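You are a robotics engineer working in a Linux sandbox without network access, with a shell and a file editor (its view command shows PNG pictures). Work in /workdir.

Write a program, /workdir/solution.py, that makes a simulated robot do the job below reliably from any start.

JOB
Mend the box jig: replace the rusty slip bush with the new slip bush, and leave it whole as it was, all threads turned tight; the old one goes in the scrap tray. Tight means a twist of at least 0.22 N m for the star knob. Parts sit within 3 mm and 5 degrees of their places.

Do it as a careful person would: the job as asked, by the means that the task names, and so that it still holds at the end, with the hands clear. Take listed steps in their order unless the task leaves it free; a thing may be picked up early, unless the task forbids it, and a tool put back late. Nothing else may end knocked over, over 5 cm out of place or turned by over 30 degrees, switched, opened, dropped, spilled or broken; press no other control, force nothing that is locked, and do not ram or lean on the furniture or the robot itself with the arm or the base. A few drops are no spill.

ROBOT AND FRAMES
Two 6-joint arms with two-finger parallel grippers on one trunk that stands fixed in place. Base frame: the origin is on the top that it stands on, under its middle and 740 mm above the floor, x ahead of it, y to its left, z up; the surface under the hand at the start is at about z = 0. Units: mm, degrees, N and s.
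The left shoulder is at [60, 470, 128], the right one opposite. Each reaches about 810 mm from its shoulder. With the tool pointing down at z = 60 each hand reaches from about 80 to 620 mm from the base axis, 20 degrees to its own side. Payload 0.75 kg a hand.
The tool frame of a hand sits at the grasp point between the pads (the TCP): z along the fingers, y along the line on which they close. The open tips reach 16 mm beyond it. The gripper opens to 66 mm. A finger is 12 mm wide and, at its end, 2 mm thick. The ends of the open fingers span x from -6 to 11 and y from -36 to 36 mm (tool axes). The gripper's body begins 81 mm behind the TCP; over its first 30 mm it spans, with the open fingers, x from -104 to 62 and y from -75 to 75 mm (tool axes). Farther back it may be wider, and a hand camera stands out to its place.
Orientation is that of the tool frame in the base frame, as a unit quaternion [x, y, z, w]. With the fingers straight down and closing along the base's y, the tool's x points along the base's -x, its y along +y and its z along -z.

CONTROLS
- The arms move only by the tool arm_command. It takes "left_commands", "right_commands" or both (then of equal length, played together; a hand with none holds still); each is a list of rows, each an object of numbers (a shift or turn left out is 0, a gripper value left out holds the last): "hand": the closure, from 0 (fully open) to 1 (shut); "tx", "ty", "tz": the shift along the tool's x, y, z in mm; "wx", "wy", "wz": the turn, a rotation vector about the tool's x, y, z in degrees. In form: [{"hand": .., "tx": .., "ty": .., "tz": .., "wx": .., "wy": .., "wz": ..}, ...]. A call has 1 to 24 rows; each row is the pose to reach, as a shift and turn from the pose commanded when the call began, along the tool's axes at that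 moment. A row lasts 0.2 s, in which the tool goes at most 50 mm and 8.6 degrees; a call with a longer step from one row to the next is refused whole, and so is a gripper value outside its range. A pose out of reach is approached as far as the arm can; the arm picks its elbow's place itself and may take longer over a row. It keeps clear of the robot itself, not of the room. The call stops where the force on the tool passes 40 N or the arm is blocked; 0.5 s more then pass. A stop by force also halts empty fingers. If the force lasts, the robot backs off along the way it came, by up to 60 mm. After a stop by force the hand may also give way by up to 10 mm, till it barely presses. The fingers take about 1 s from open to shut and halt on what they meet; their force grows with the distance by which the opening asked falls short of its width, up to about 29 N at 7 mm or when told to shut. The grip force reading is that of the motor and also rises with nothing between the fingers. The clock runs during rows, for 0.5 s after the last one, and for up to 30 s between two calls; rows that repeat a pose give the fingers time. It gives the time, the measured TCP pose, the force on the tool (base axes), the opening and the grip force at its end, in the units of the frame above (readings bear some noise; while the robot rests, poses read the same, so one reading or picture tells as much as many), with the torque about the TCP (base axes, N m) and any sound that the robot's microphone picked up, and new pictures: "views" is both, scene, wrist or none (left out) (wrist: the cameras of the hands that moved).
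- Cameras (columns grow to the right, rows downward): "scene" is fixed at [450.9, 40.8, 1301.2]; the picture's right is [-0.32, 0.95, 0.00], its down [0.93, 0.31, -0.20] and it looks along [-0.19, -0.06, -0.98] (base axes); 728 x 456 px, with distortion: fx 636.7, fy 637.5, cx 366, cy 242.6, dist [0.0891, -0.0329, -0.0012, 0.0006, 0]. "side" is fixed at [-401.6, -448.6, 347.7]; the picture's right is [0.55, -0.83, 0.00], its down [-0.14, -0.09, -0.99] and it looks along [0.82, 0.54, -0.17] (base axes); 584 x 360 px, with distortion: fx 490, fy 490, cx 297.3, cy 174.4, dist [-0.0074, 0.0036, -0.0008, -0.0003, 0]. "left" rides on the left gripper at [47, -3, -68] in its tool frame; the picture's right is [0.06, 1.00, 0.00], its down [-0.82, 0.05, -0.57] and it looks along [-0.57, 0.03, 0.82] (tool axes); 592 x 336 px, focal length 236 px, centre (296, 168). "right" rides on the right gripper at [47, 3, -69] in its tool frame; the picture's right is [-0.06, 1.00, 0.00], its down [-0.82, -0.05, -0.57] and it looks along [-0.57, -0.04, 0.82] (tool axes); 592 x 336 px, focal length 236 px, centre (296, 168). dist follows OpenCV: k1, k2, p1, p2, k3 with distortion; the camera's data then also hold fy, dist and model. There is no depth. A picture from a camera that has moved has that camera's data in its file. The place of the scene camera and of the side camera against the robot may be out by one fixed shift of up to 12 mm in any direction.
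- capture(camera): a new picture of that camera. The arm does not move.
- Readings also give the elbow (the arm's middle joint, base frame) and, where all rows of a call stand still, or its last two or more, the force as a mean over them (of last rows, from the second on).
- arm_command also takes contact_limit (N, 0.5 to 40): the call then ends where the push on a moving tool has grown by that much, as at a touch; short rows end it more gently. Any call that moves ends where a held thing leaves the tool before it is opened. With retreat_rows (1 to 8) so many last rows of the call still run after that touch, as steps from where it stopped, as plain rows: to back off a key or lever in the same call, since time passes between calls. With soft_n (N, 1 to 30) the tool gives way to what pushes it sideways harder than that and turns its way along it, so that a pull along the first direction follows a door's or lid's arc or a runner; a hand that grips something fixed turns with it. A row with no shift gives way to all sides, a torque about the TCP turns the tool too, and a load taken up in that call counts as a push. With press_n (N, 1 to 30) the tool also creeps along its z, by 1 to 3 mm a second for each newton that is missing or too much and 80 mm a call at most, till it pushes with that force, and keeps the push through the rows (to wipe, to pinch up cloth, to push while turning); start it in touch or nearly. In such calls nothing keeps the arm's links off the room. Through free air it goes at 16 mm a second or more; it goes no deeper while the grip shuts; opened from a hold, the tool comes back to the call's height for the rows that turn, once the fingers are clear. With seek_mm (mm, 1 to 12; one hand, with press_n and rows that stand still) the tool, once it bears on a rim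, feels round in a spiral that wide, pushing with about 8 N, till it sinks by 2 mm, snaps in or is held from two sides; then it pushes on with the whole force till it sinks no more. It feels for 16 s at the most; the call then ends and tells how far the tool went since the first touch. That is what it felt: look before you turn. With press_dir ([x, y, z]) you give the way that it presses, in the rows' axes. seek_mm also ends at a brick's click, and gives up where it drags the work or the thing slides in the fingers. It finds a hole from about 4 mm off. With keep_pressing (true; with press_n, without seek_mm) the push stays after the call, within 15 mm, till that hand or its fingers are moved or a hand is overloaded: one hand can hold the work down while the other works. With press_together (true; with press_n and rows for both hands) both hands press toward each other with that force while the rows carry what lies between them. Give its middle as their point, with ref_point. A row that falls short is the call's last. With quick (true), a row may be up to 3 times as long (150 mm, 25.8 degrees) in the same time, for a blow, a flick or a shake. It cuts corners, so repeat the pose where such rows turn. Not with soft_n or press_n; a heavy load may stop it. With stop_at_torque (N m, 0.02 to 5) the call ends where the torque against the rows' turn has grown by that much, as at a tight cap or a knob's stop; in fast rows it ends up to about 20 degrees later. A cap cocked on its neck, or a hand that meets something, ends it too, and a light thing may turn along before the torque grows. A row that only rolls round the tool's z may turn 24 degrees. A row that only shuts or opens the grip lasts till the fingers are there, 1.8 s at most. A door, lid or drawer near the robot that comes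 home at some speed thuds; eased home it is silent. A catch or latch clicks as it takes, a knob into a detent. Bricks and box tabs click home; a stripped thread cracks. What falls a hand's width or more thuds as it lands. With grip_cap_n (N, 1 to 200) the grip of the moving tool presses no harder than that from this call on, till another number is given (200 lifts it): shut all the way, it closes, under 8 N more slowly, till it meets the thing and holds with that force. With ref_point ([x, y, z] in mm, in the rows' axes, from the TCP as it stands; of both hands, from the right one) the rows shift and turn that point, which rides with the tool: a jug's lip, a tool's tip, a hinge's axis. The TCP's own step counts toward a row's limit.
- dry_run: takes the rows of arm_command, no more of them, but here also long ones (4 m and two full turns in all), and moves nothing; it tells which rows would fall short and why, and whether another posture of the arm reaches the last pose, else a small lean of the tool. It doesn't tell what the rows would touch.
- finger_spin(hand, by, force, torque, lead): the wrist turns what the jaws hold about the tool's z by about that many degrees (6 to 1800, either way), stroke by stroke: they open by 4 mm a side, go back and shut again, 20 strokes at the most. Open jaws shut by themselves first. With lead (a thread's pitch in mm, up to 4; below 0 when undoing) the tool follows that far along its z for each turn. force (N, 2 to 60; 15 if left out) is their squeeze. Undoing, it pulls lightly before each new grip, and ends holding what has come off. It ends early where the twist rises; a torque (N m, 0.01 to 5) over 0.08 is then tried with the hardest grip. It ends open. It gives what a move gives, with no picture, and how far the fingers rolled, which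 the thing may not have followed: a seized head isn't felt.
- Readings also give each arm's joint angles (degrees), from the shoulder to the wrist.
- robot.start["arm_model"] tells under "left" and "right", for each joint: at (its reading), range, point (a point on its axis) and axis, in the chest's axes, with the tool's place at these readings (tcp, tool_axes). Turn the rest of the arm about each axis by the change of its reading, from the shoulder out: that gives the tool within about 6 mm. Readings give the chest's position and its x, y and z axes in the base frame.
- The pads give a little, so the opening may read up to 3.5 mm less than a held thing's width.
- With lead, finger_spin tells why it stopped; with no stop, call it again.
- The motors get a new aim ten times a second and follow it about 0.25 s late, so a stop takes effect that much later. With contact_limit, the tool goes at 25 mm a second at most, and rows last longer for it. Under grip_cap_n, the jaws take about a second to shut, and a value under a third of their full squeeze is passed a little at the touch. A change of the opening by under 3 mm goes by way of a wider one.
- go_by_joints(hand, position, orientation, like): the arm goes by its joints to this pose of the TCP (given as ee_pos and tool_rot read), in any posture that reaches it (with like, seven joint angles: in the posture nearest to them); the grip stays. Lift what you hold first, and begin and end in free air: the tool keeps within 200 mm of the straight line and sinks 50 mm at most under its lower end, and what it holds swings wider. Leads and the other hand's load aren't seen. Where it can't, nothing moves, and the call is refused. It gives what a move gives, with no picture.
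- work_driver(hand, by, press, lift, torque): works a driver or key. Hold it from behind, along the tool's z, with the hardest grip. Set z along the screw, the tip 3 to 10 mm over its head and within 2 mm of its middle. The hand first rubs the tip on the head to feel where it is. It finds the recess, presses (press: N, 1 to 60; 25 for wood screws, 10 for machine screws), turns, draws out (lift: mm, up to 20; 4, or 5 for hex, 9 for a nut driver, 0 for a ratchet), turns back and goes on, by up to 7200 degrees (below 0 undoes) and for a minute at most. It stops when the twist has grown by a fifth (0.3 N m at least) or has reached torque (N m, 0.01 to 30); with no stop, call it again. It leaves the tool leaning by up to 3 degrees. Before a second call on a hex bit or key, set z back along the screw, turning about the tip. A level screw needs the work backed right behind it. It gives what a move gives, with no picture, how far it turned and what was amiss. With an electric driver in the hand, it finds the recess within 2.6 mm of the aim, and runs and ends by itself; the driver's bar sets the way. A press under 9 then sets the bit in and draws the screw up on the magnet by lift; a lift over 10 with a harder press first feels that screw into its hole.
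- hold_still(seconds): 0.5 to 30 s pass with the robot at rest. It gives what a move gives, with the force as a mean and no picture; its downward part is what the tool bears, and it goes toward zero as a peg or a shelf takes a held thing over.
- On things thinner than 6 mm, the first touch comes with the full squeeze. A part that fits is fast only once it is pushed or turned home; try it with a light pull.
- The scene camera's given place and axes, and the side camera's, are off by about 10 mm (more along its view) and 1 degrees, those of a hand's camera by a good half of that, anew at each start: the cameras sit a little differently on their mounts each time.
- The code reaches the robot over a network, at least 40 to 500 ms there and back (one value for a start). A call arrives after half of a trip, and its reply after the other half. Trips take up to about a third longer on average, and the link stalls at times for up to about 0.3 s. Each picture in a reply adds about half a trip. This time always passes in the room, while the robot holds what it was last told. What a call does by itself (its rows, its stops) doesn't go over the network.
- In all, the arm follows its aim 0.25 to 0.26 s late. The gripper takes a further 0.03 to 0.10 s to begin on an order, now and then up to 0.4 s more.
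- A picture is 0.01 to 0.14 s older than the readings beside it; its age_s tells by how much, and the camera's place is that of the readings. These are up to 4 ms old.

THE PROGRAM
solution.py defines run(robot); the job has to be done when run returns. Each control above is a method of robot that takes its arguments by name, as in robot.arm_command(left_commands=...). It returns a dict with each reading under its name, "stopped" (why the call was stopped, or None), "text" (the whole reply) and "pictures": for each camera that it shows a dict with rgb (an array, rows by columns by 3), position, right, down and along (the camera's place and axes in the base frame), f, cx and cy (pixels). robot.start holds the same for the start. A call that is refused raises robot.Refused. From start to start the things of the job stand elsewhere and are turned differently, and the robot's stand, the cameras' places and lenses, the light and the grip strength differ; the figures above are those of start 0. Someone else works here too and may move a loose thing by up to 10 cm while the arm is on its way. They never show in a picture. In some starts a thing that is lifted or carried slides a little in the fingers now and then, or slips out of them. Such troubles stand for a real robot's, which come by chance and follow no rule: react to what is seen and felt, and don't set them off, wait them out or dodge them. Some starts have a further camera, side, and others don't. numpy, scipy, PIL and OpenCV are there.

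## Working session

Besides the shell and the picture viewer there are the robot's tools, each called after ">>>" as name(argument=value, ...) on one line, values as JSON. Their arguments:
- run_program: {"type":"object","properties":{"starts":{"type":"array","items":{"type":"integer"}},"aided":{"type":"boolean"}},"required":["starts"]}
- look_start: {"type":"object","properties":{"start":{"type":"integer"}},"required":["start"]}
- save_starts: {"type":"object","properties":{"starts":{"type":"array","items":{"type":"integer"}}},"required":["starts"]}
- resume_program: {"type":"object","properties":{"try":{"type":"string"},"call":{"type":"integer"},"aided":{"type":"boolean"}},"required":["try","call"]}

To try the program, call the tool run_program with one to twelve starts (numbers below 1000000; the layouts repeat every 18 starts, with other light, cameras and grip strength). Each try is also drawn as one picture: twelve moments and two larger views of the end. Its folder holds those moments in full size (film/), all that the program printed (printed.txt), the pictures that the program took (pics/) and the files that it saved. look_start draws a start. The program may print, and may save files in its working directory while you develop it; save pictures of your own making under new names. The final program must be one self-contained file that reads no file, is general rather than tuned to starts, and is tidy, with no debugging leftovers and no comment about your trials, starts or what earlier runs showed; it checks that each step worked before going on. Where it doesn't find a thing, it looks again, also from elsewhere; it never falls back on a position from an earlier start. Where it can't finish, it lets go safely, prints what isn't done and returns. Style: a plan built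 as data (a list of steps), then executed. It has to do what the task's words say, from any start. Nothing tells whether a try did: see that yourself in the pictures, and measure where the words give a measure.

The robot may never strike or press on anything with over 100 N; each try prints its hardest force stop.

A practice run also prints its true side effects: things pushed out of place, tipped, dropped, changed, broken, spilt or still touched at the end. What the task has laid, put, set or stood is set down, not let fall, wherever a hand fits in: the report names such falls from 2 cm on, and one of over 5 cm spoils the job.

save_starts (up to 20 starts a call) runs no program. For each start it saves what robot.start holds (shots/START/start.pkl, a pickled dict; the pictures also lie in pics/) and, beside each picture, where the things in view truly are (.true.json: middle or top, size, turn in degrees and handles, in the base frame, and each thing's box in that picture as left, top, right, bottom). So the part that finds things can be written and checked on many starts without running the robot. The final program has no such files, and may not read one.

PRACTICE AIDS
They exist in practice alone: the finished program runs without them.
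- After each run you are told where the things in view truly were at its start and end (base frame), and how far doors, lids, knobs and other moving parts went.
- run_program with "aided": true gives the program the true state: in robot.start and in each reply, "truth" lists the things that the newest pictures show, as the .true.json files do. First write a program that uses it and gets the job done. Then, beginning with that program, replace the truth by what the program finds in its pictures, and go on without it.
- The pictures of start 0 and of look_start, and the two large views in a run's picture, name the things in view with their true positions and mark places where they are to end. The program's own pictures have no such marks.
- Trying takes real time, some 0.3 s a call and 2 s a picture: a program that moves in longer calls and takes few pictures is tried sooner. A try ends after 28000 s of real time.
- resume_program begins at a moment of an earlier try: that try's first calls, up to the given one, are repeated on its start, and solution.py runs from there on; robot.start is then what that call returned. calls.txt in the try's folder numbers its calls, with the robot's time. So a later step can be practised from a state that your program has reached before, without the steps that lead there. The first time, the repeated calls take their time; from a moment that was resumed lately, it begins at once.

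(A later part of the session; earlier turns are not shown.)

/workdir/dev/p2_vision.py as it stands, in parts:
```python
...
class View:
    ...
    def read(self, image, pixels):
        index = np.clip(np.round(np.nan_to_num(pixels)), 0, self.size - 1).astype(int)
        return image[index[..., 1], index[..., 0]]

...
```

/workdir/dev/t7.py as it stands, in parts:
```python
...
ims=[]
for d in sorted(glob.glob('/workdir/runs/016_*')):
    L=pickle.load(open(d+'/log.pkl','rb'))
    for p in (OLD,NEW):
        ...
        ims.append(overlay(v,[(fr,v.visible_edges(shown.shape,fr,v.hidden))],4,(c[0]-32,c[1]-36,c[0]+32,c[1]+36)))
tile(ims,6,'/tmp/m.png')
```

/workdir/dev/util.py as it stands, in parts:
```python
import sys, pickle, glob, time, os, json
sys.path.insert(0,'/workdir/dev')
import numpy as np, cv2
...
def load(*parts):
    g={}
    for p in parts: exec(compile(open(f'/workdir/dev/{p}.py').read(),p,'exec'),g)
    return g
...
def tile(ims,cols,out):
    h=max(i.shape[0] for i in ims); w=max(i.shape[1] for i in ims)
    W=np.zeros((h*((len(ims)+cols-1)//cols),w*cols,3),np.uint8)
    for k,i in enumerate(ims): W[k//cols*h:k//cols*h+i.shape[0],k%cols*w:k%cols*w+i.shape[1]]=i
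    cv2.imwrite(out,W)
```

>>> run_program(starts=[19,23,24,27,28,29,30,31,32,33,34,35], aided=true)

```text
start 19: the program ran to its end; ended at 388 s after 195 calls; force stops 0; side effects: slip bush old was dropped, not set down; picture: runs/017_start19/film.png
truly, at the start (base frame, mm): slip bush middle [222.0, 102.0, 62.0], turned -90.0 degrees; slip bush middle [222.0, 62.0, 62.0], turned -90.0 degrees; new slip bush middle [148.0, -261.0, 18.0], turned 105.0 degrees; slip bush middle [222.0, -42.0, 62.0], turned -90.0 degrees; keeper bar middle [222.0, 30.0, 85.0], turned -90.0 degrees; star knob middle [222.0, 30.0, 102.0], turned -90.0 degrees; rusty slip bush middle [222.0, -2.0, 62.0], turned -90.0 degrees; scrap tray top [192.0, 300.0, 4.0], turned -90.0 degrees; leaflet middle [450.0, -80.0, 133.0], turned -98.0 degrees; scrap tray middle [192.0, 300.0, 18.0], turned -90.0 degrees
truly, at the end (base frame, mm): 
Trying to set the star knob aside: the star knob has slipped out of the fingers.
Trying to set the keeper bar aside: the keeper bar has slipped out of the fingers.
Trying to put the rusty bush in the scrap tray: the rusty slip bush has slipped out of the fingers.
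Trying to put the rusty bush in the scrap tray: no hand can get at the rusty slip bush.
Trying to put the rusty bush in the scrap tray: no hand can get at the rusty slip bush.
Trying to put the rusty bush in the scrap tray: no hand can get at the rusty slip bush.
Not done: put the rusty bush in the scrap tray; fit the new bush; put the keeper bar back; start the star knob on its thread; take the hands clear.

start 23: the program ran to its end; ended at 400 s after 179 calls; force stops 0; side effects: none; picture: runs/017_start23/film.png
truly, at the start (base frame, mm): slip bush middle [272.0, 2.0, 62.0], turned -90.0 degrees; slip bush middle [272.0, -38.0, 62.0], turned -90.0 degrees; new slip bush middle [285.0, -215.0, 18.0], turned 98.0 degrees; slip bush middle [272.0, -142.0, 62.0], turned -90.0 degrees; keeper bar middle [272.0, -70.0, 85.0], turned -90.0 degrees; star knob middle [272.0, -70.0, 102.0], turned -90.0 degrees; rusty slip bush middle [272.0, -102.0, 62.0], turned -90.0 degrees; scrap tray top [242.0, 200.0, 4.0], turned -90.0 degrees; scrap tray middle [242.0, 200.0, 18.0], turned -90.0 degrees; leaflet middle [526.0, -80.0, 133.0], turned -91.0 degrees
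truly, at the end (base frame, mm): slip bush middle [272.0, 2.0, 62.0], turned -90.0 degrees; slip bush middle [272.0, -38.0, 62.0], turned -90.0 degrees; new slip bush middle [285.0, -215.0, 18.0], turned 98.0 degrees; slip bush middle [272.0, -142.0, 62.0], turned -90.0 degrees; keeper bar middle [118.0, -234.0, 5.0], turned -70.0 degrees; star knob middle [154.0, -154.0, 12.0], turned -72.0 degrees; rusty slip bush middle [82.0, 27.0, 12.0], turned -4.0 degrees; scrap tray top [242.0, 200.0, 4.0], turned -90.0 degrees; scrap tray middle [242.0, 200.0, 18.0], turned -90.0 degrees
Trying to set the star knob aside: the star knob has slipped out of the fingers.
Trying to set the keeper bar aside: the keeper bar has slipped out of the fingers.
Trying to put the rusty bush in the scrap tray: the rusty slip bush has slipped out of the fingers.
Trying to put the rusty bush in the scrap tray: no hand can get at the rusty slip bush.
Trying to put the rusty bush in the scrap tray: no hand can get at the rusty slip bush.
Trying to put the rusty bush in the scrap tray: no hand can get at the rusty slip bush.
Not done: put the rusty bush in the scrap tray; fit the new bush; put the keeper bar back; start the star knob on its thread; take the hands clear.

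start 24: the program ran to its end; ended at 662 s after 367 calls; force stops 0; side effects: none; picture: runs/017_start24/film.png
truly, at the start (base frame, mm): slip bush middle [322.0, 102.0, 62.0], turned -90.0 degrees; slip bush middle [322.0, 62.0, 62.0], turned -90.0 degrees; new slip bush middle [278.0, -141.0, 18.0], turned -56.0 degrees; slip bush middle [322.0, -42.0, 62.0], turned -90.0 degrees; keeper bar middle [322.0, 30.0, 85.0], turned -90.0 degrees; star knob middle [322.0, 30.0, 102.0], turned -90.0 degrees; rusty slip bush middle [322.0, -2.0, 62.0], turned -90.0 degrees; scrap tray top [292.0, 300.0, 4.0], turned -90.0 degrees; leaflet middle [569.0, 12.0, 133.0], turned -92.0 degrees; scrap tray middle [292.0, 300.0, 18.0], turned -90.0 degrees
truly, at the end (base frame, mm): slip bush middle [322.0, 102.0, 62.0], turned -90.0 degrees; slip bush middle [322.0, 62.0, 62.0], turned -90.0 degrees; new slip bush middle [278.0, -141.0, 18.0], turned -56.0 degrees; slip bush middle [322.0, -42.0, 62.0], turned -90.0 degrees; keeper bar middle [179.0, 124.0, 5.0], turned -135.0 degrees; star knob middle [20.0, 61.0, 17.0], turned -156.0 degrees; rusty slip bush middle [319.0, 102.0, 92.0], turned 16.0 degrees; scrap tray top [292.0, 300.0, 4.0], turned -90.0 degrees; dust cap middle [304.0, 685.0, 9.0], turned 0.0 degrees; dust cap middle [366.0, 685.0, 9.0], turned 0.0 degrees; dust cap middle [242.0, 685.0, 9.0], turned 0.0 degrees; dust cap middle [428.0, 685.0, 9.0], turned 0.0 degrees; scrap tray middle [292.0, 300.0, 18.0], turned -90.0 degrees; cream clamp block middle [257.0, 794.0, 8.0], turned -90.0 degrees; cream clamp block middle [423.0, 794.0, 8.0], turned -90.0 degrees; brown clamp block middle [257.0, 848.0, 12.0], turned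 -90.0 degrees
Trying to set the star knob aside: the star knob has slipped out of the fingers.
Trying to set the keeper bar aside: the keeper bar has slipped out of the fingers.
Trying to put the rusty bush in the scrap tray: the rusty slip bush has slipped out of the fingers.
Trying to put the rusty bush in the scrap tray: the rusty slip bush is nowhere to be seen.
Trying to put the rusty bush in the scrap tray: the rusty slip bush is nowhere to be seen.
Trying to put the rusty bush in the scrap tray: the rusty slip bush is nowhere to be seen.
Not done: put the rusty bush in the scrap tray; fit the new bush; put the keeper bar back; start the star knob on its thread; take the hands clear.

start 27: the program ran to its end; ended at 256 s after 134 calls; force stops 0; side effects: none; picture: runs/017_start27/film.png
truly, at the start (base frame, mm): slip bush middle [172.0, 52.0, 62.0], turned -90.0 degrees; slip bush middle [172.0, 12.0, 62.0], turned -90.0 degrees; new slip bush middle [123.0, -164.0, 18.0], turned -71.0 degrees; slip bush middle [172.0, -92.0, 62.0], turned -90.0 degrees; keeper bar middle [172.0, -20.0, 85.0], turned -90.0 degrees; star knob middle [172.0, -20.0, 102.0], turned -90.0 degrees; rusty slip bush middle [172.0, -52.0, 62.0], turned -90.0 degrees; scrap tray top [142.0, 250.0, 4.0], turned -90.0 degrees; leaflet middle [388.0, -158.0, 133.0], turned -79.0 degrees; scrap tray middle [142.0, 250.0, 18.0], turned -90.0 degrees
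truly, at the end (base frame, mm): slip bush middle [172.0, 52.0, 62.0], turned -90.0 degrees; slip bush middle [172.0, 12.0, 62.0], turned -90.0 degrees; new slip bush middle [123.0, -164.0, 18.0], turned -71.0 degrees; slip bush middle [172.0, -92.0, 62.0], turned -90.0 degrees; keeper bar middle [147.0, -46.0, 67.0], turned -90.0 degrees; star knob middle [54.0, -171.0, 12.0], turned -144.0 degrees; rusty slip bush middle [172.0, -52.0, 62.0], turned -90.0 degrees; scrap tray top [142.0, 250.0, 4.0], turned -90.0 degrees; dust cap middle [278.0, 635.0, 9.0], turned 0.0 degrees; leaflet middle [388.0, -158.0, 133.0], turned -79.0 degrees; dust cap middle [216.0, 635.0, 9.0], turned 0.0 degrees; dust cap middle [154.0, 635.0, 9.0], turned 0.0 degrees; scrap tray middle [142.0, 250.0, 18.0], turned -90.0 degrees
Trying to set the star knob aside: the star knob has slipped out of the fingers.
Trying to set the keeper bar aside: the keeper bar has slipped out of the fingers.
Trying to set the keeper bar aside: no hand can get at the keeper bar.
Trying to set the keeper bar aside: no hand can get at the keeper bar.
Trying to set the keeper bar aside: no hand can get at the keeper bar.
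Not done: set the keeper bar aside; find the rusty bush; put the rusty bush in the scrap tray; fit the new bush; put the keeper bar back; start the star knob on its thread; take the hands clear.

start 28: the program ran to its end; ended at 334 s after 188 calls; force stops 0; side effects: slip bush old was dropped, not set down; picture: runs/017_start28/film.png
truly, at the start (base frame, mm): slip bush middle [322.0, 52.0, 62.0], turned -90.0 degrees; slip bush middle [322.0, 12.0, 62.0], turned -90.0 degrees; new slip bush middle [156.0, -207.0, 18.0], turned 101.0 degrees; slip bush middle [322.0, -92.0, 62.0], turned -90.0 degrees; keeper bar middle [322.0, -20.0, 85.0], turned -90.0 degrees; star knob middle [322.0, -20.0, 102.0], turned -90.0 degrees; rusty slip bush middle [322.0, -52.0, 62.0], turned -90.0 degrees; scrap tray top [292.0, 250.0, 4.0], turned -90.0 degrees; scrap tray middle [292.0, 250.0, 18.0], turned -90.0 degrees; leaflet middle [570.0, -104.0, 133.0], turned -97.0 degrees
truly, at the end (base frame, mm): slip bush middle [322.0, 52.0, 62.0], turned -90.0 degrees; slip bush middle [322.0, 12.0, 62.0], turned -91.0 degrees; new slip bush middle [156.0, -207.0, 18.0], turned 101.0 degrees; slip bush middle [322.0, -92.0, 62.0], turned -90.0 degrees; keeper bar middle [181.0, -15.0, 5.0], turned -109.0 degrees; star knob middle [201.0, -155.0, 12.0], turned -150.0 degrees; rusty slip bush middle [237.0, 49.0, 12.0], turned 130.0 degrees; scrap tray top [292.0, 250.0, 4.0], turned -90.0 degrees; scrap tray middle [292.0, 250.0, 18.0], turned -90.0 degrees; leaflet middle [570.0, -104.0, 133.0], turned -97.0 degrees
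Trying to set the star knob aside: the star knob has slipped out of the fingers.
Trying to set the keeper bar aside: the keeper bar has slipped out of the fingers.
Trying to put the rusty bush in the scrap tray: the rusty slip bush has slipped out of the fingers.
Trying to put the rusty bush in the scrap tray: no hand can get at the rusty slip bush.
Trying to put the rusty bush in the scrap tray: no hand can get at the rusty slip bush.
Trying to put the rusty bush in the scrap tray: no hand can get at the rusty slip bush.
Not done: put the rusty bush in the scrap tray; fit the new bush; put the keeper bar back; start the star knob on its thread; take the hands clear.

start 29: the program ran to its end; ended at 615 s after 347 calls; force stops 0; side effects: none; picture: runs/017_start29/film.png
truly, at the start (base frame, mm): slip bush middle [322.0, 2.0, 62.0], turned -90.0 degrees; slip bush middle [322.0, -38.0, 62.0], turned -90.0 degrees; new slip bush middle [169.0, -103.0, 18.0], turned -125.0 degrees; slip bush middle [322.0, -142.0, 62.0], turned -90.0 degrees; keeper bar middle [322.0, -70.0, 85.0], turned -90.0 degrees; star knob middle [322.0, -70.0, 102.0], turned -90.0 degrees; rusty slip bush middle [322.0, -102.0, 62.0], turned -90.0 degrees; scrap tray top [292.0, 200.0, 4.0], turned -90.0 degrees; scrap tray middle [292.0, 200.0, 18.0], turned -90.0 degrees; leaflet middle [533.0, -85.0, 133.0], turned -83.0 degrees
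truly, at the end (base frame, mm): slip bush middle [322.0, 2.0, 62.0], turned -90.0 degrees; slip bush middle [322.0, -38.0, 62.0], turned -90.0 degrees; new slip bush middle [169.0, -103.0, 18.0], turned -125.0 degrees; slip bush middle [322.0, -142.0, 62.0], turned -84.0 degrees; keeper bar middle [218.0, -146.0, 5.0], turned -90.0 degrees; star knob middle [162.0, -168.0, 12.0], turned -72.0 degrees; rusty slip bush middle [242.0, -30.0, 12.0], turned -165.0 degrees; scrap tray top [292.0, 200.0, 4.0], turned -90.0 degrees; scrap tray middle [292.0, 200.0, 18.0], turned -90.0 degrees; dust cap middle [242.0, 585.0, 9.0], turned 0.0 degrees; dust cap middle [304.0, 585.0, 9.0], turned 0.0 degrees; dust cap middle [366.0, 585.0, 9.0], turned 0.0 degrees; cream clamp block middle [257.0, 694.0, 8.0], turned -90.0 degrees; brown clamp block middle [257.0, 748.0, 12.0], turned -90.0 degrees; cream clamp block middle [423.0, 694.0, 8.0], turned -90.0 degrees
Trying to set the star knob aside: the star knob has slipped out of the fingers.
Trying to set the keeper bar aside: the keeper bar has slipped out of the fingers.
Trying to put the rusty bush in the scrap tray: the rusty slip bush has slipped out of the fingers.
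Trying to put the rusty bush in the scrap tray: the rusty slip bush is nowhere to be seen.
Trying to put the rusty bush in the scrap tray: the rusty slip bush is nowhere to be seen.
Trying to put the rusty bush in the scrap tray: the rusty slip bush is nowhere to be seen.
Not done: put the rusty bush in the scrap tray; fit the new bush; put the keeper bar back; start the star knob on its thread; take the hands clear.

start 30: the program ran to its end; ended at 428 s after 250 calls; force stops 0; side effects: slip bush old was dropped, not set down; picture: runs/017_start30/film.png
truly, at the start (base frame, mm): slip bush middle [322.0, -48.0, 62.0], turned -90.0 degrees; slip bush middle [322.0, -88.0, 62.0], turned -90.0 degrees; new slip bush middle [411.0, -108.0, 18.0], turned 159.0 degrees; slip bush middle [322.0, -192.0, 62.0], turned -90.0 degrees; keeper bar middle [322.0, -120.0, 85.0], turned -90.0 degrees; star knob middle [322.0, -120.0, 102.0], turned -90.0 degrees; rusty slip bush middle [322.0, -152.0, 62.0], turned -90.0 degrees; scrap tray top [292.0, 150.0, 4.0], turned -90.0 degrees; scrap tray middle [292.0, 150.0, 18.0], turned -90.0 degrees; leaflet middle [566.0, -139.0, 133.0], turned -92.0 degrees
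truly, at the end (base frame, mm): slip bush middle [322.0, -48.0, 62.0], turned -90.0 degrees; slip bush middle [322.0, -88.0, 62.0], turned -90.0 degrees; new slip bush middle [411.0, -108.0, 18.0], turned 159.0 degrees; slip bush middle [322.0, -192.0, 62.0], turned -90.0 degrees; keeper bar middle [148.0, -143.0, 5.0], turned -135.0 degrees; star knob middle [162.0, -199.0, 12.0], turned 72.0 degrees; rusty slip bush middle [222.0, -107.0, 12.0], turned 122.0 degrees; scrap tray top [292.0, 150.0, 4.0], turned -90.0 degrees; dust cap middle [304.0, 535.0, 9.0], turned 0.0 degrees; dust cap middle [366.0, 535.0, 9.0], turned 0.0 degrees; dust cap middle [242.0, 535.0, 9.0], turned 0.0 degrees; dust cap middle [428.0, 535.0, 9.0], turned 0.0 degrees; scrap tray middle [292.0, 150.0, 18.0], turned -90.0 degrees; cream clamp block middle [257.0, 644.0, 8.0], turned -90.0 degrees; cream clamp block middle [423.0, 644.0, 8.0], turned -90.0 degrees; brown clamp block middle [257.0, 698.0, 12.0], turned -90.0 degrees
Trying to set the star knob aside: the star knob has slipped out of the fingers.
Trying to set the keeper bar aside: the keeper bar has slipped out of the fingers.
Trying to put the rusty bush in the scrap tray: the rusty slip bush has slipped out of the fingers.
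Trying to put the rusty bush in the scrap tray: no hand can get at the rusty slip bush.
Trying to put the rusty bush in the scrap tray: no hand can get at the rusty slip bush.
Trying to put the rusty bush in the scrap tray: no hand can get at the rusty slip bush.
Not done: put the rusty bush in the scrap tray; fit the new bush; put the keeper bar back; start the star knob on its thread; take the hands clear.

start 31: the program ran to its end; ended at 358 s after 178 calls; force stops 0; side effects: slip bush old was dropped, not set down; picture: runs/017_start31/film.png
truly, at the start (base frame, mm): slip bush middle [222.0, 52.0, 62.0], turned -90.0 degrees; slip bush middle [222.0, 12.0, 62.0], turned -90.0 degrees; new slip bush middle [315.0, -90.0, 18.0], turned 22.0 degrees; slip bush middle [222.0, -92.0, 62.0], turned -90.0 degrees; keeper bar middle [222.0, -20.0, 85.0], turned -90.0 degrees; star knob middle [222.0, -20.0, 102.0], turned -90.0 degrees; rusty slip bush middle [222.0, -52.0, 62.0], turned -90.0 degrees; scrap tray top [192.0, 250.0, 4.0], turned -90.0 degrees; leaflet middle [471.0, -26.0, 133.0], turned -86.0 degrees; scrap tray middle [192.0, 250.0, 18.0], turned -90.0 degrees
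truly, at the end (base frame, mm): slip bush middle [222.0, 52.0, 62.0], turned -90.0 degrees; slip bush middle [222.0, 12.0, 62.0], turned -90.0 degrees; new slip bush middle [315.0, -90.0, 18.0], turned 22.0 degrees; slip bush middle [222.0, -92.0, 62.0], turned -88.0 degrees; keeper bar middle [76.0, -115.0, 5.0], turned -110.0 degrees; star knob middle [112.0, -169.0, 12.0], turned -144.0 degrees; rusty slip bush middle [308.0, -57.0, 12.0], turned 86.0 degrees; scrap tray top [192.0, 250.0, 4.0], turned -90.0 degrees; leaflet middle [471.0, -26.0, 133.0], turned -86.0 degrees; scrap tray middle [192.0, 250.0, 18.0], turned -90.0 degrees
Trying to set the star knob aside: the star knob has slipped out of the fingers.
Trying to set the keeper bar aside: the keeper bar has slipped out of the fingers.
Trying to put the rusty bush in the scrap tray: the rusty slip bush has slipped out of the fingers.
Trying to put the rusty bush in the scrap tray: no hand can get at the rusty slip bush.
Trying to put the rusty bush in the scrap tray: no hand can get at the rusty slip bush.
Trying to put the rusty bush in the scrap tray: no hand can get at the rusty slip bush.
Not done: put the rusty bush in the scrap tray; fit the new bush; put the keeper bar back; start the star knob on its thread; take the hands clear.

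start 32: the program ran to its end; ended at 263 s after 119 calls; force stops 0; side effects: none; picture: runs/017_start32/film.png
truly, at the start (base frame, mm): slip bush middle [322.0, 102.0, 62.0], turned -90.0 degrees; slip bush middle [322.0, 62.0, 62.0], turned -90.0 degrees; new slip bush middle [405.0, -54.0, 18.0], turned -126.0 degrees; slip bush middle [322.0, -42.0, 62.0], turned -90.0 degrees; keeper bar middle [322.0, 30.0, 85.0], turned -90.0 degrees; star knob middle [322.0, 30.0, 102.0], turned -90.0 degrees; rusty slip bush middle [322.0, -2.0, 62.0], turned -90.0 degrees; scrap tray top [292.0, 300.0, 4.0], turned -90.0 degrees; scrap tray middle [292.0, 300.0, 18.0], turned -90.0 degrees; leaflet middle [583.0, 90.0, 133.0], turned -89.0 degrees
truly, at the end (base frame, mm): slip bush middle [322.0, 102.0, 62.0], turned -90.0 degrees; slip bush middle [322.0, 62.0, 62.0], turned -90.0 degrees; new slip bush middle [405.0, -54.0, 18.0], turned -126.0 degrees; slip bush middle [322.0, -42.0, 62.0], turned -90.0 degrees; keeper bar middle [322.0, 30.0, 85.0], turned -90.0 degrees; star knob middle [34.0, 56.0, 17.0], turned -161.0 degrees; rusty slip bush middle [322.0, -2.0, 62.0], turned -90.0 degrees; scrap tray top [292.0, 300.0, 4.0], turned -90.0 degrees; scrap tray middle [292.0, 300.0, 18.0], turned -90.0 degrees
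Trying to set the star knob aside: the star knob has slipped out of the fingers.
Trying to set the star knob aside: no hand can get at the star knob.
Trying to set the star knob aside: no hand can get at the star knob.
Trying to set the star knob aside: no hand can get at the star knob.
Not done: set the star knob aside; set the keeper bar aside; find the rusty bush; put the rusty bush in the scrap tray; fit the new bush; put the keeper bar back; start the star knob on its thread; take the hands clear.

start 33: the program ran to its end; ended at 568 s after 261 calls; force stops 0; side effects: jig knob is still touched; picture: runs/017_start33/film.png
truly, at the start (base frame, mm): slip bush middle [172.0, 52.0, 62.0], turned -90.0 degrees; slip bush middle [172.0, 12.0, 62.0], turned -90.0 degrees; new slip bush middle [244.0, -161.0, 18.0], turned 90.0 degrees; slip bush middle [172.0, -92.0, 62.0], turned -90.0 degrees; keeper bar middle [172.0, -20.0, 85.0], turned -90.0 degrees; star knob middle [172.0, -20.0, 102.0], turned -90.0 degrees; rusty slip bush middle [172.0, -52.0, 62.0], turned -90.0 degrees; scrap tray top [142.0, 250.0, 4.0], turned -90.0 degrees; leaflet middle [388.0, -35.0, 133.0], turned -94.0 degrees; scrap tray middle [142.0, 250.0, 18.0], turned -90.0 degrees
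truly, at the end (base frame, mm): slip bush middle [172.0, 52.0, 62.0], turned -90.0 degrees; slip bush middle [172.0, 12.0, 62.0], turned -90.0 degrees; new slip bush middle [244.0, -161.0, 18.0], turned 90.0 degrees; slip bush middle [172.0, -92.0, 62.0], turned -90.0 degrees; keeper bar middle [172.0, -20.0, 85.0], turned -90.0 degrees; star knob middle [61.0, 8.0, 14.0], turned -158.0 degrees; rusty slip bush middle [172.0, -52.0, 62.0], turned -90.0 degrees; scrap tray top [142.0, 250.0, 4.0], turned -90.0 degrees; dust cap middle [278.0, 635.0, 9.0], turned 0.0 degrees; dust cap middle [216.0, 635.0, 9.0], turned 0.0 degrees; dust cap middle [154.0, 635.0, 9.0], turned 0.0 degrees; dust cap middle [92.0, 635.0, 9.0], turned 0.0 degrees; cream clamp block middle [273.0, 744.0, 8.0], turned -90.0 degrees; scrap tray middle [142.0, 250.0, 18.0], turned -90.0 degrees; brown clamp block middle [273.0, 798.0, 12.0], turned -90.0 degrees; brown clamp block middle [107.0, 798.0, 12.0], turned -90.0 degrees
Trying to set the star knob aside: the star knob has slipped out of the fingers.
Trying to set the star knob aside: the star knob is nowhere to be seen.
Trying to set the star knob aside: the star knob is nowhere to be seen.
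Trying to set the star knob aside: the star knob is nowhere to be seen.
Not done: set the star knob aside; set the keeper bar aside; find the rusty bush; put the rusty bush in the scrap tray; fit the new bush; put the keeper bar back; start the star knob on its thread; take the hands clear.

start 34: the program ran to its end; ended at 588 s after 292 calls; force stops 0; side effects: none; picture: runs/017_start34/film.png
truly, at the start (base frame, mm): slip bush middle [172.0, 52.0, 62.0], turned -90.0 degrees; slip bush middle [172.0, 12.0, 62.0], turned -90.0 degrees; new slip bush middle [213.0, -180.0, 18.0], turned -112.0 degrees; slip bush middle [172.0, -92.0, 62.0], turned -90.0 degrees; keeper bar middle [172.0, -20.0, 85.0], turned -90.0 degrees; star knob middle [172.0, -20.0, 102.0], turned -90.0 degrees; rusty slip bush middle [172.0, -52.0, 62.0], turned -90.0 degrees; scrap tray top [142.0, 250.0, 4.0], turned -90.0 degrees; leaflet middle [386.0, 13.0, 133.0], turned -86.0 degrees; scrap tray middle [142.0, 250.0, 18.0], turned -90.0 degrees
truly, at the end (base frame, mm): slip bush middle [172.0, 52.0, 62.0], turned -90.0 degrees; slip bush middle [172.0, 12.0, 62.0], turned -90.0 degrees; new slip bush middle [213.0, -180.0, 18.0], turned -112.0 degrees; slip bush middle [172.0, -92.0, 62.0], turned -90.0 degrees; keeper bar middle [172.0, -20.0, 85.0], turned -90.0 degrees; star knob middle [173.0, -51.0, 102.0], turned 48.0 degrees; rusty slip bush middle [172.0, -52.0, 62.0], turned -90.0 degrees; scrap tray top [142.0, 250.0, 4.0], turned -90.0 degrees; dust cap middle [278.0, 635.0, 9.0], turned 0.0 degrees; dust cap middle [216.0, 635.0, 9.0], turned 0.0 degrees; dust cap middle [154.0, 635.0, 9.0], turned 0.0 degrees; dust cap middle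 [92.0, 635.0, 9.0], turned 0.0 degrees; cream clamp block middle [273.0, 744.0, 8.0], turned -90.0 degrees; scrap tray middle [142.0, 250.0, 18.0], turned -90.0 degrees; brown clamp block middle [273.0, 798.0, 12.0], turned -90.0 degrees; cream clamp block middle [107.0, 744.0, 8.0], turned -90.0 degrees
Trying to set the star knob aside: the star knob has slipped out of the fingers.
Trying to set the star knob aside: the star knob is nowhere to be seen.
Trying to set the star knob aside: the star knob is nowhere to be seen.
Trying to set the star knob aside: the star knob is nowhere to be seen.
Not done: set the star knob aside; set the keeper bar aside; find the rusty bush; put the rusty bush in the scrap tray; fit the new bush; put the keeper bar back; start the star knob on its thread; take the hands clear.

start 35: the program ran to its end; ended at 326 s after 158 calls; force stops 0; side effects: none; picture: runs/017_start35/film.png
truly, at the start (base frame, mm): slip bush middle [322.0, -48.0, 62.0], turned -90.0 degrees; slip bush middle [322.0, -88.0, 62.0], turned -90.0 degrees; new slip bush middle [399.0, -104.0, 18.0], turned -27.0 degrees; slip bush middle [322.0, -192.0, 62.0], turned -90.0 degrees; keeper bar middle [322.0, -120.0, 85.0], turned -90.0 degrees; star knob middle [322.0, -120.0, 102.0], turned -90.0 degrees; rusty slip bush middle [322.0, -152.0, 62.0], turned -90.0 degrees; scrap tray top [292.0, 150.0, 4.0], turned -90.0 degrees; scrap tray middle [292.0, 150.0, 18.0], turned -90.0 degrees; leaflet middle [561.0, -231.0, 133.0], turned -92.0 degrees
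truly, at the end (base frame, mm): slip bush middle [322.0, -48.0, 62.0], turned -90.0 degrees; slip bush middle [322.0, -88.0, 62.0], turned -90.0 degrees; new slip bush middle [399.0, -104.0, 18.0], turned -27.0 degrees; slip bush middle [322.0, -192.0, 62.0], turned -90.0 degrees; keeper bar middle [322.0, -120.0, 85.0], turned -90.0 degrees; star knob middle [293.0, -95.0, 24.0], turned -45.0 degrees; rusty slip bush middle [322.0, -152.0, 62.0], turned -90.0 degrees; scrap tray top [292.0, 150.0, 4.0], turned -90.0 degrees; dust cap middle [242.0, 535.0, 9.0], turned 0.0 degrees; dust cap middle [304.0, 535.0, 9.0], turned 0.0 degrees; dust cap middle [366.0, 535.0, 9.0], turned 0.0 degrees; scrap tray middle [292.0, 150.0, 18.0], turned -90.0 degrees; dust cap middle [428.0, 535.0, 9.0], turned 0.0 degrees; cream clamp block middle [257.0, 644.0, 8.0], turned -90.0 degrees; brown clamp block middle [257.0, 698.0, 12.0], turned -90.0 degrees; cream clamp block middle [423.0, 644.0, 8.0], turned -90.0 degrees
Trying to set the star knob aside: the star knob has slipped out of the fingers.
Trying to set the star knob aside: no hand can get at the star knob.
Trying to set the star knob aside: no hand can get at the star knob.
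Trying to set the star knob aside: the star knob is nowhere to be seen.
Not done: set the star knob aside; set the keeper bar aside; find the rusty bush; put the rusty bush in the scrap tray; fit the new bush; put the keeper bar back; start the star knob on its thread; take the hands clear.
```

```bash
cd /workdir; for d in runs/017_*; do echo "== $d"; grep -E "DROP|LANDED" $d/dbg.txt | sed 's/^ *//' | paste - - | cut -c1-170; done; grep -n -B14 -A8 "keeper bar has slipped" runs/016_start20/dbg.txt | head -50 | cut -c1-220; grep -n "keeper bar.*TRUE\|=> True.*TRUE" runs/016_start20/dbg.txt | sed -n '18,34p' | cut -c1-200
```

```text
== runs/017_start19
DROP (3, 'star knob') at [-76.2  65.3  95.4 -72.4   0.3]	LANDED ([-123.0, 57.0, 12.0], 170.0, 180) opening 0.0
DROP (4, 'keeper bar') at [-46.6  50.7  93.5  -5.9   1.6]	LANDED ([-122.0, 56.0, 5.0], -91.0, 180) opening 0.0
DROP (6, 'rusty slip bush') at [  0.5   6.9 126.6 -75.    2.1]	LANDED ([0.0, -32.0, 62.0], -90.0, 0) opening 0.0
== runs/017_start23
DROP (3, 'star knob') at [-130.1  -55.7   68.2   21.8    0.8]	LANDED ([-131.0, -55.0, 12.0], -51.0, 0) opening 0.0
DROP (4, 'keeper bar') at [-0.9 -0.3 83.1  0.1  0.5]	LANDED ([0.0, 0.0, 85.0], -90.0, 0) opening 21.8
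DROP (6, 'rusty slip bush') at [-48.4  84.5  92.5  43.7   6.6]	LANDED ([-190.0, 97.0, 12.0], -4.0, 90) opening 0.0
== runs/017_start24
DROP (3, 'star knob') at [ -57.2   40.    97.7 -144.1    0.3]	LANDED ([-80.0, 166.0, 12.0], 147.0, 0) opening 0.0
DROP (4, 'keeper bar') at [-90.5  69.7  88.4 -16.7   1.3]	LANDED ([-96.0, 70.0, 5.0], -101.0, 0) opening 0.0
DROP (6, 'rusty slip bush') at [ -0.7  42.3 120.8  59.5   0.8]	LANDED ([-3.0, 72.0, 92.0], 16.0, 90) opening 0.0
== runs/017_start27
DROP (3, 'star knob') at [ -0.1 -59.2 143.9 119.7   0.9]	LANDED ([0.0, -60.0, 102.0], 52.0, 0) opening 0.0
DROP (4, 'keeper bar') at [-26.3 -25.8 114.1  -0.2   1.2]	LANDED ([-25.0, -26.0, 67.0], -90.0, 0) opening 0.0
== runs/017_start28
DROP (3, 'star knob') at [-52.1 -41.7 118.1  38.    0.6]	LANDED ([-54.0, -41.0, 24.0], -33.0, 0) opening 0.0
DROP (4, 'keeper bar') at [-111.7    2.2   58.1  -19.8    0.9]	LANDED ([-123.0, 4.0, 5.0], -117.0, 0) opening 0.0
DROP (6, 'rusty slip bush') at [ -1.4   4.1 122.7  74.6   1.6]	LANDED ([-85.0, 69.0, 12.0], 130.0, 90) opening 0.0
== runs/017_start29
DROP (3, 'star knob') at [-126.5  -84.5   65.    39.4    0.6]	LANDED ([-125.0, -86.0, 12.0], -33.0, 0) opening 0.0
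DROP (4, 'keeper bar') at [-0.3 -0.8 95.2 -0.2  1. ]	LANDED ([0.0, 0.0, 85.0], -90.0, 0) opening 0.0
DROP (6, 'rusty slip bush') at [ -0.3 -32.8  99.2 -90.    1.1]	LANDED ([-80.0, 40.0, 12.0], -165.0, 90) opening 0.0
== runs/017_start30
DROP (3, 'star knob') at [-91.8 -64.9  94.4  79.3   1.4]	LANDED ([-131.0, -167.0, 12.0], 60.0, 0) opening 0.0
DROP (4, 'keeper bar') at [-84.7  -1.9 102.7  -2.5   1.4]	LANDED ([-84.0, -3.0, 5.0], -90.0, 0) opening 0.0
DROP (6, 'rusty slip bush') at [  0.5  17.2 142.7 -90.3   3.1]	LANDED ([-100.0, 13.0, 12.0], 122.0, 90) opening 0.0
== runs/017_start31
DROP (3, 'star knob') at [-31.7 -58.8 119.7  47.    0.9]	LANDED ([-130.0, -46.0, 12.0], -166.0, 0) opening 0.0
DROP (4, 'keeper bar') at [ -0.4   0.2 105.4  -0.2   0.5]	LANDED ([0.0, -1.0, 85.0], -90.0, 0) opening 0.0
DROP (6, 'rusty slip bush') at [   0.5   19.8  125.4 -135.5    1. ]	LANDED ([86.0, -37.0, 12.0], 86.0, 90) opening 0.0
== runs/017_start32
DROP (3, 'star knob') at [ -67.8   32.8  105.  -143.7    0.1]	LANDED ([-288.0, 26.0, 17.0], -161.0, 90) opening 0.0
== runs/017_start33
DROP (3, 'star knob') at [-19.4 -23.3 116.7  97.    0.6]	LANDED ([-111.0, 26.0, 15.0], -155.0, 32) opening 0.0
== runs/017_start34
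DROP (3, 'star knob') at [ -2.5 -33.2 137.1 122.4   0.8]	LANDED ([1.0, -31.0, 102.0], 48.0, 20) opening 0.0
== runs/017_start35
DROP (3, 'star knob') at [-50.7 -27.3 117.2  26.8   0.8]	LANDED ([-50.0, -27.0, 24.0], -45.0, 0) opening 0.0
327-        track keeper bar (0.95,[-141.5 -169.5   -1.    20.3    0. ])
328-      => True [-141.5 -169.5   -1.    20.3    0. ] TRUE ([-141.0, -170.0, 5.0], -70.0, 0)
329-      set_fingers 38  => #156 r v[-141.7 -167.4   80.1  110.8    0.3] op 37.7 F[1.1, 3.5, 0.4] Tz 0.03
330-      move v[-142.5 -166.7   42.   110.3    0. ] pace=12.00 => #157 r v[-143.3 -165.5   41.8  110.4    0.2] op 37.7 F[0.1, -0.1, 2.6] Tz -0.03
331-      sight keeper bar 
332-        pic 32 #158
333-        fit look (0.47, 50)
334-        fit look (0.47, 49)
335-        track keeper bar (0.95,[-141.2 -169.7   -0.8   20.3    0. ])
336-      => True [-141.2 -169.7   -0.8   20.3    0. ] TRUE ([-141.0, -170.0, 5.0], -70.0, 0)
337-      move v[-142.2 -166.9   18.2  110.3    0. ] pace=12.00 => #159 r v[-141.8 -167.5   18.1  110.     0.3] op 37.7 F[-0.4, 0.9, 2.9] Tz -0.01
338-      set_fingers 0  => #160 r v[-141.8 -167.9   17.8  110.     0.1] op 21.8 F[-0.5, 0.4, 12.3] Tz 0.04
339-      lift_out keeper bar v[-224.3   73.2   18.6   90.3    0.1] 
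340-        move v[-141.8 -167.9   51.8  110.     0.1] pace=4 free=False contact_limit=30 => #161 r v[-139.7 -167.1   52.3  110.     0.5] op 0.0 F[-0.2, -0.1, -3.6] Tz -0.01
341:      !! lift_out Trouble('the keeper bar has slipped out of the fingers')
342:    !! pick Trouble('the keeper bar has slipped out of the fingers')
343:  !! fetch Trouble('the keeper bar has slipped out of the fingers')
344:!! fit Trouble('the keeper bar has slipped out of the fingers')
345:PRINT Trying to put the keeper bar back: the keeper bar has slipped out of the fingers.
346-recover  
347-  let_go  
348-    set_fingers 14.00  => #162 r v[-139.1 -165.8   54.2  109.4    0.6] op 13.9 F[0.1, -0.4, -2.4] Tz -0.02
349-    move v[-139.1 -165.8   86.2  109.4    0.6] pace=10 => #163 r v[-138.  -165.4   86.7  109.4    0.8] op 13.9 F[-0.5, 0.8, -2.4] Tz 0.0
350-STATE 8 after call 163 real 407 cpu 27 clock 305.2
351-fit keeper bar 
352-  fetch keeper bar _ 
353-    find keeper bar 
281:      => True [  -7.9 -289.3    1.2  -16.2    0.4] TRUE ([-7.0, -290.0, 18.0], 78.0, 0)
314:  => True [  0.4 -31.6  45.3  59.9   0.7] TRUE ([0.0, -32.0, 62.0], 45.0, 0)
328:      => True [-141.5 -169.5   -1.    20.3    0. ] TRUE ([-141.0, -170.0, 5.0], -70.0, 0)
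336:      => True [-141.2 -169.7   -0.8   20.3    0. ] TRUE ([-141.0, -170.0, 5.0], -70.0, 0)
367:      => True [-147.7 -172.8   -1.3   17.7    0.5] TRUE ([-147.0, -172.0, 5.0], -72.0, 0)
378:      => True [-147.3 -171.8   -1.2   17.6    0.4] TRUE ([-147.0, -172.0, 5.0], -72.0, 0)
386:      => True [-147.  -172.    -0.9   17.6    0.4] TRUE ([-147.0, -172.0, 5.0], -72.0, 0)
421:  => True [ 0.   0.4 79.3  0.2  0.2] TRUE ([0.0, 0.0, 85.0], -90.0, 0)
433:      => True [-117.6  -88.3   -0.2  108.3    0.2] TRUE ([-118.0, -89.0, 12.0], 37.0, 0)
439:      => True [-117.1  -88.6   -0.1  108.4    0.3] TRUE ([-118.0, -89.0, 12.0], 37.0, 0)
476:    => True [  0.5   0.3  96.2 -78.4   0.7] TRUE ([0.0, 0.0, 108.0], 138.0, 0)
486:    => True [-0.2  0.1 94.8 -7.   1.1] TRUE ([0.0, 0.0, 107.0], -151.0, 0)
496:    => True [-0.3  0.  93.7 65.9  1. ] TRUE ([0.0, 0.0, 106.0], -78.0, 0)
507:    => True [ -0.5  -0.2  92.4 137.9   0.8] TRUE ([0.0, 0.0, 105.0], -6.0, 0)
519:    => True [  -0.3   -0.    91.7 -150.4    0.8] TRUE ([0.0, 0.0, 104.0], 66.0, 0)
530:    => True [ -0.3   0.2  90.7 -76.9   0.8] TRUE ([0.0, 0.0, 103.0], 139.0, 0)
540:    => True [-0.4 -0.  89.8 -5.1  0.9] TRUE ([0.0, 0.0, 102.0], -149.0, 0)
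```

```bash
cd /workdir/dev; cat > t8.py <<'E'
import sys,re; sys.path.insert(0,'/workdir/dev')
from util import *
ims=[]
for spec in sys.argv[1:]:
    d,nth,ks=spec.split(':'); d='/workdir/runs/'+d
    txt=open(d+'/dbg.txt').read().split('LANDED')[int(nth)]
    pics=[int(x) for x in re.findall(r'pic (\d+) #',txt)]
    L=pickle.load(open(d+'/log.pkl','rb'))
    for k in ks.split(','):
        i=pics[int(k)]; im=L[i]['pic']['rgb'][...,::-1].copy(); cv2.putText(im,f'{d[-11:]} {i}',(4,14),0,0.5,(0,255,0),1); ims.append(im)
tile(ims,3,'/tmp/m.png')
E
python t8.py 017_start32:1:0,1 017_start33:1:0 017_start34:1:0 017_start35:1:0,1 017_start27:2:0,1 017_start24:3:0 017_start29:3:0,1 017_start19:3:0 017_start31:3:0,1 017_start28:3:0; cd ..; for s in 35 29; do grep -A40 LANDED runs/017_start$s/dbg.txt | tail -41 | grep -E "LANDED|search|track|=> (True|False)|choose|fell" | cut -c1-220; done
```

```text
        LANDED ([-50.0, -27.0, 24.0], -45.0, 0) opening 0.0
      fell_back star knob 
      search star knob ((0.78,[-49.5 -26.6   9.9  26.8   0.1]),(0.75,[-48.3 -26.5   2.   26.1   0.1]))
        track star knob (0.76,[-49.9 -27.    9.6  27.2   0.1])
      => True [-49.9 -27.    9.6  27.2   0.1] TRUE ([-50.0, -27.0, 24.0], -45.0, 0)
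    choose star knob ([-121.4  -73.5    0.    -0.8    0. ],[-144.9  -34.2    0.    -0.8    0. ],[-125.  -118.4    0.    -0.8    0. ],[-169.4  -75.8    0.    -0.8    0. ]..)  => None
    choose star knob ([-121.4  -73.5    0.    -0.8    0. ],[-166.4  -69.9    0.    -0.8    0. ],[-128.  -118.4    0.    -0.8    0. ],[-132.8  -28.3    0.    -0.8    0. ]..)  => None
      LANDED ([-80.0, 40.0, 12.0], -165.0, 90) opening 0.0
    fell_back rusty slip bush 
      => False [ -0. -32.  44.  -0.   0.] TRUE ([-80.0, 40.0, 12.0], -165.0, 90)
    search rusty slip bush ()
    search rusty slip bush ((0.58,[-75.4  23.   11.9 -74.1  90.1]))
      track rusty slip bush (0.32,[-76.6  23.2  14.5 -73.9  90.1])
```

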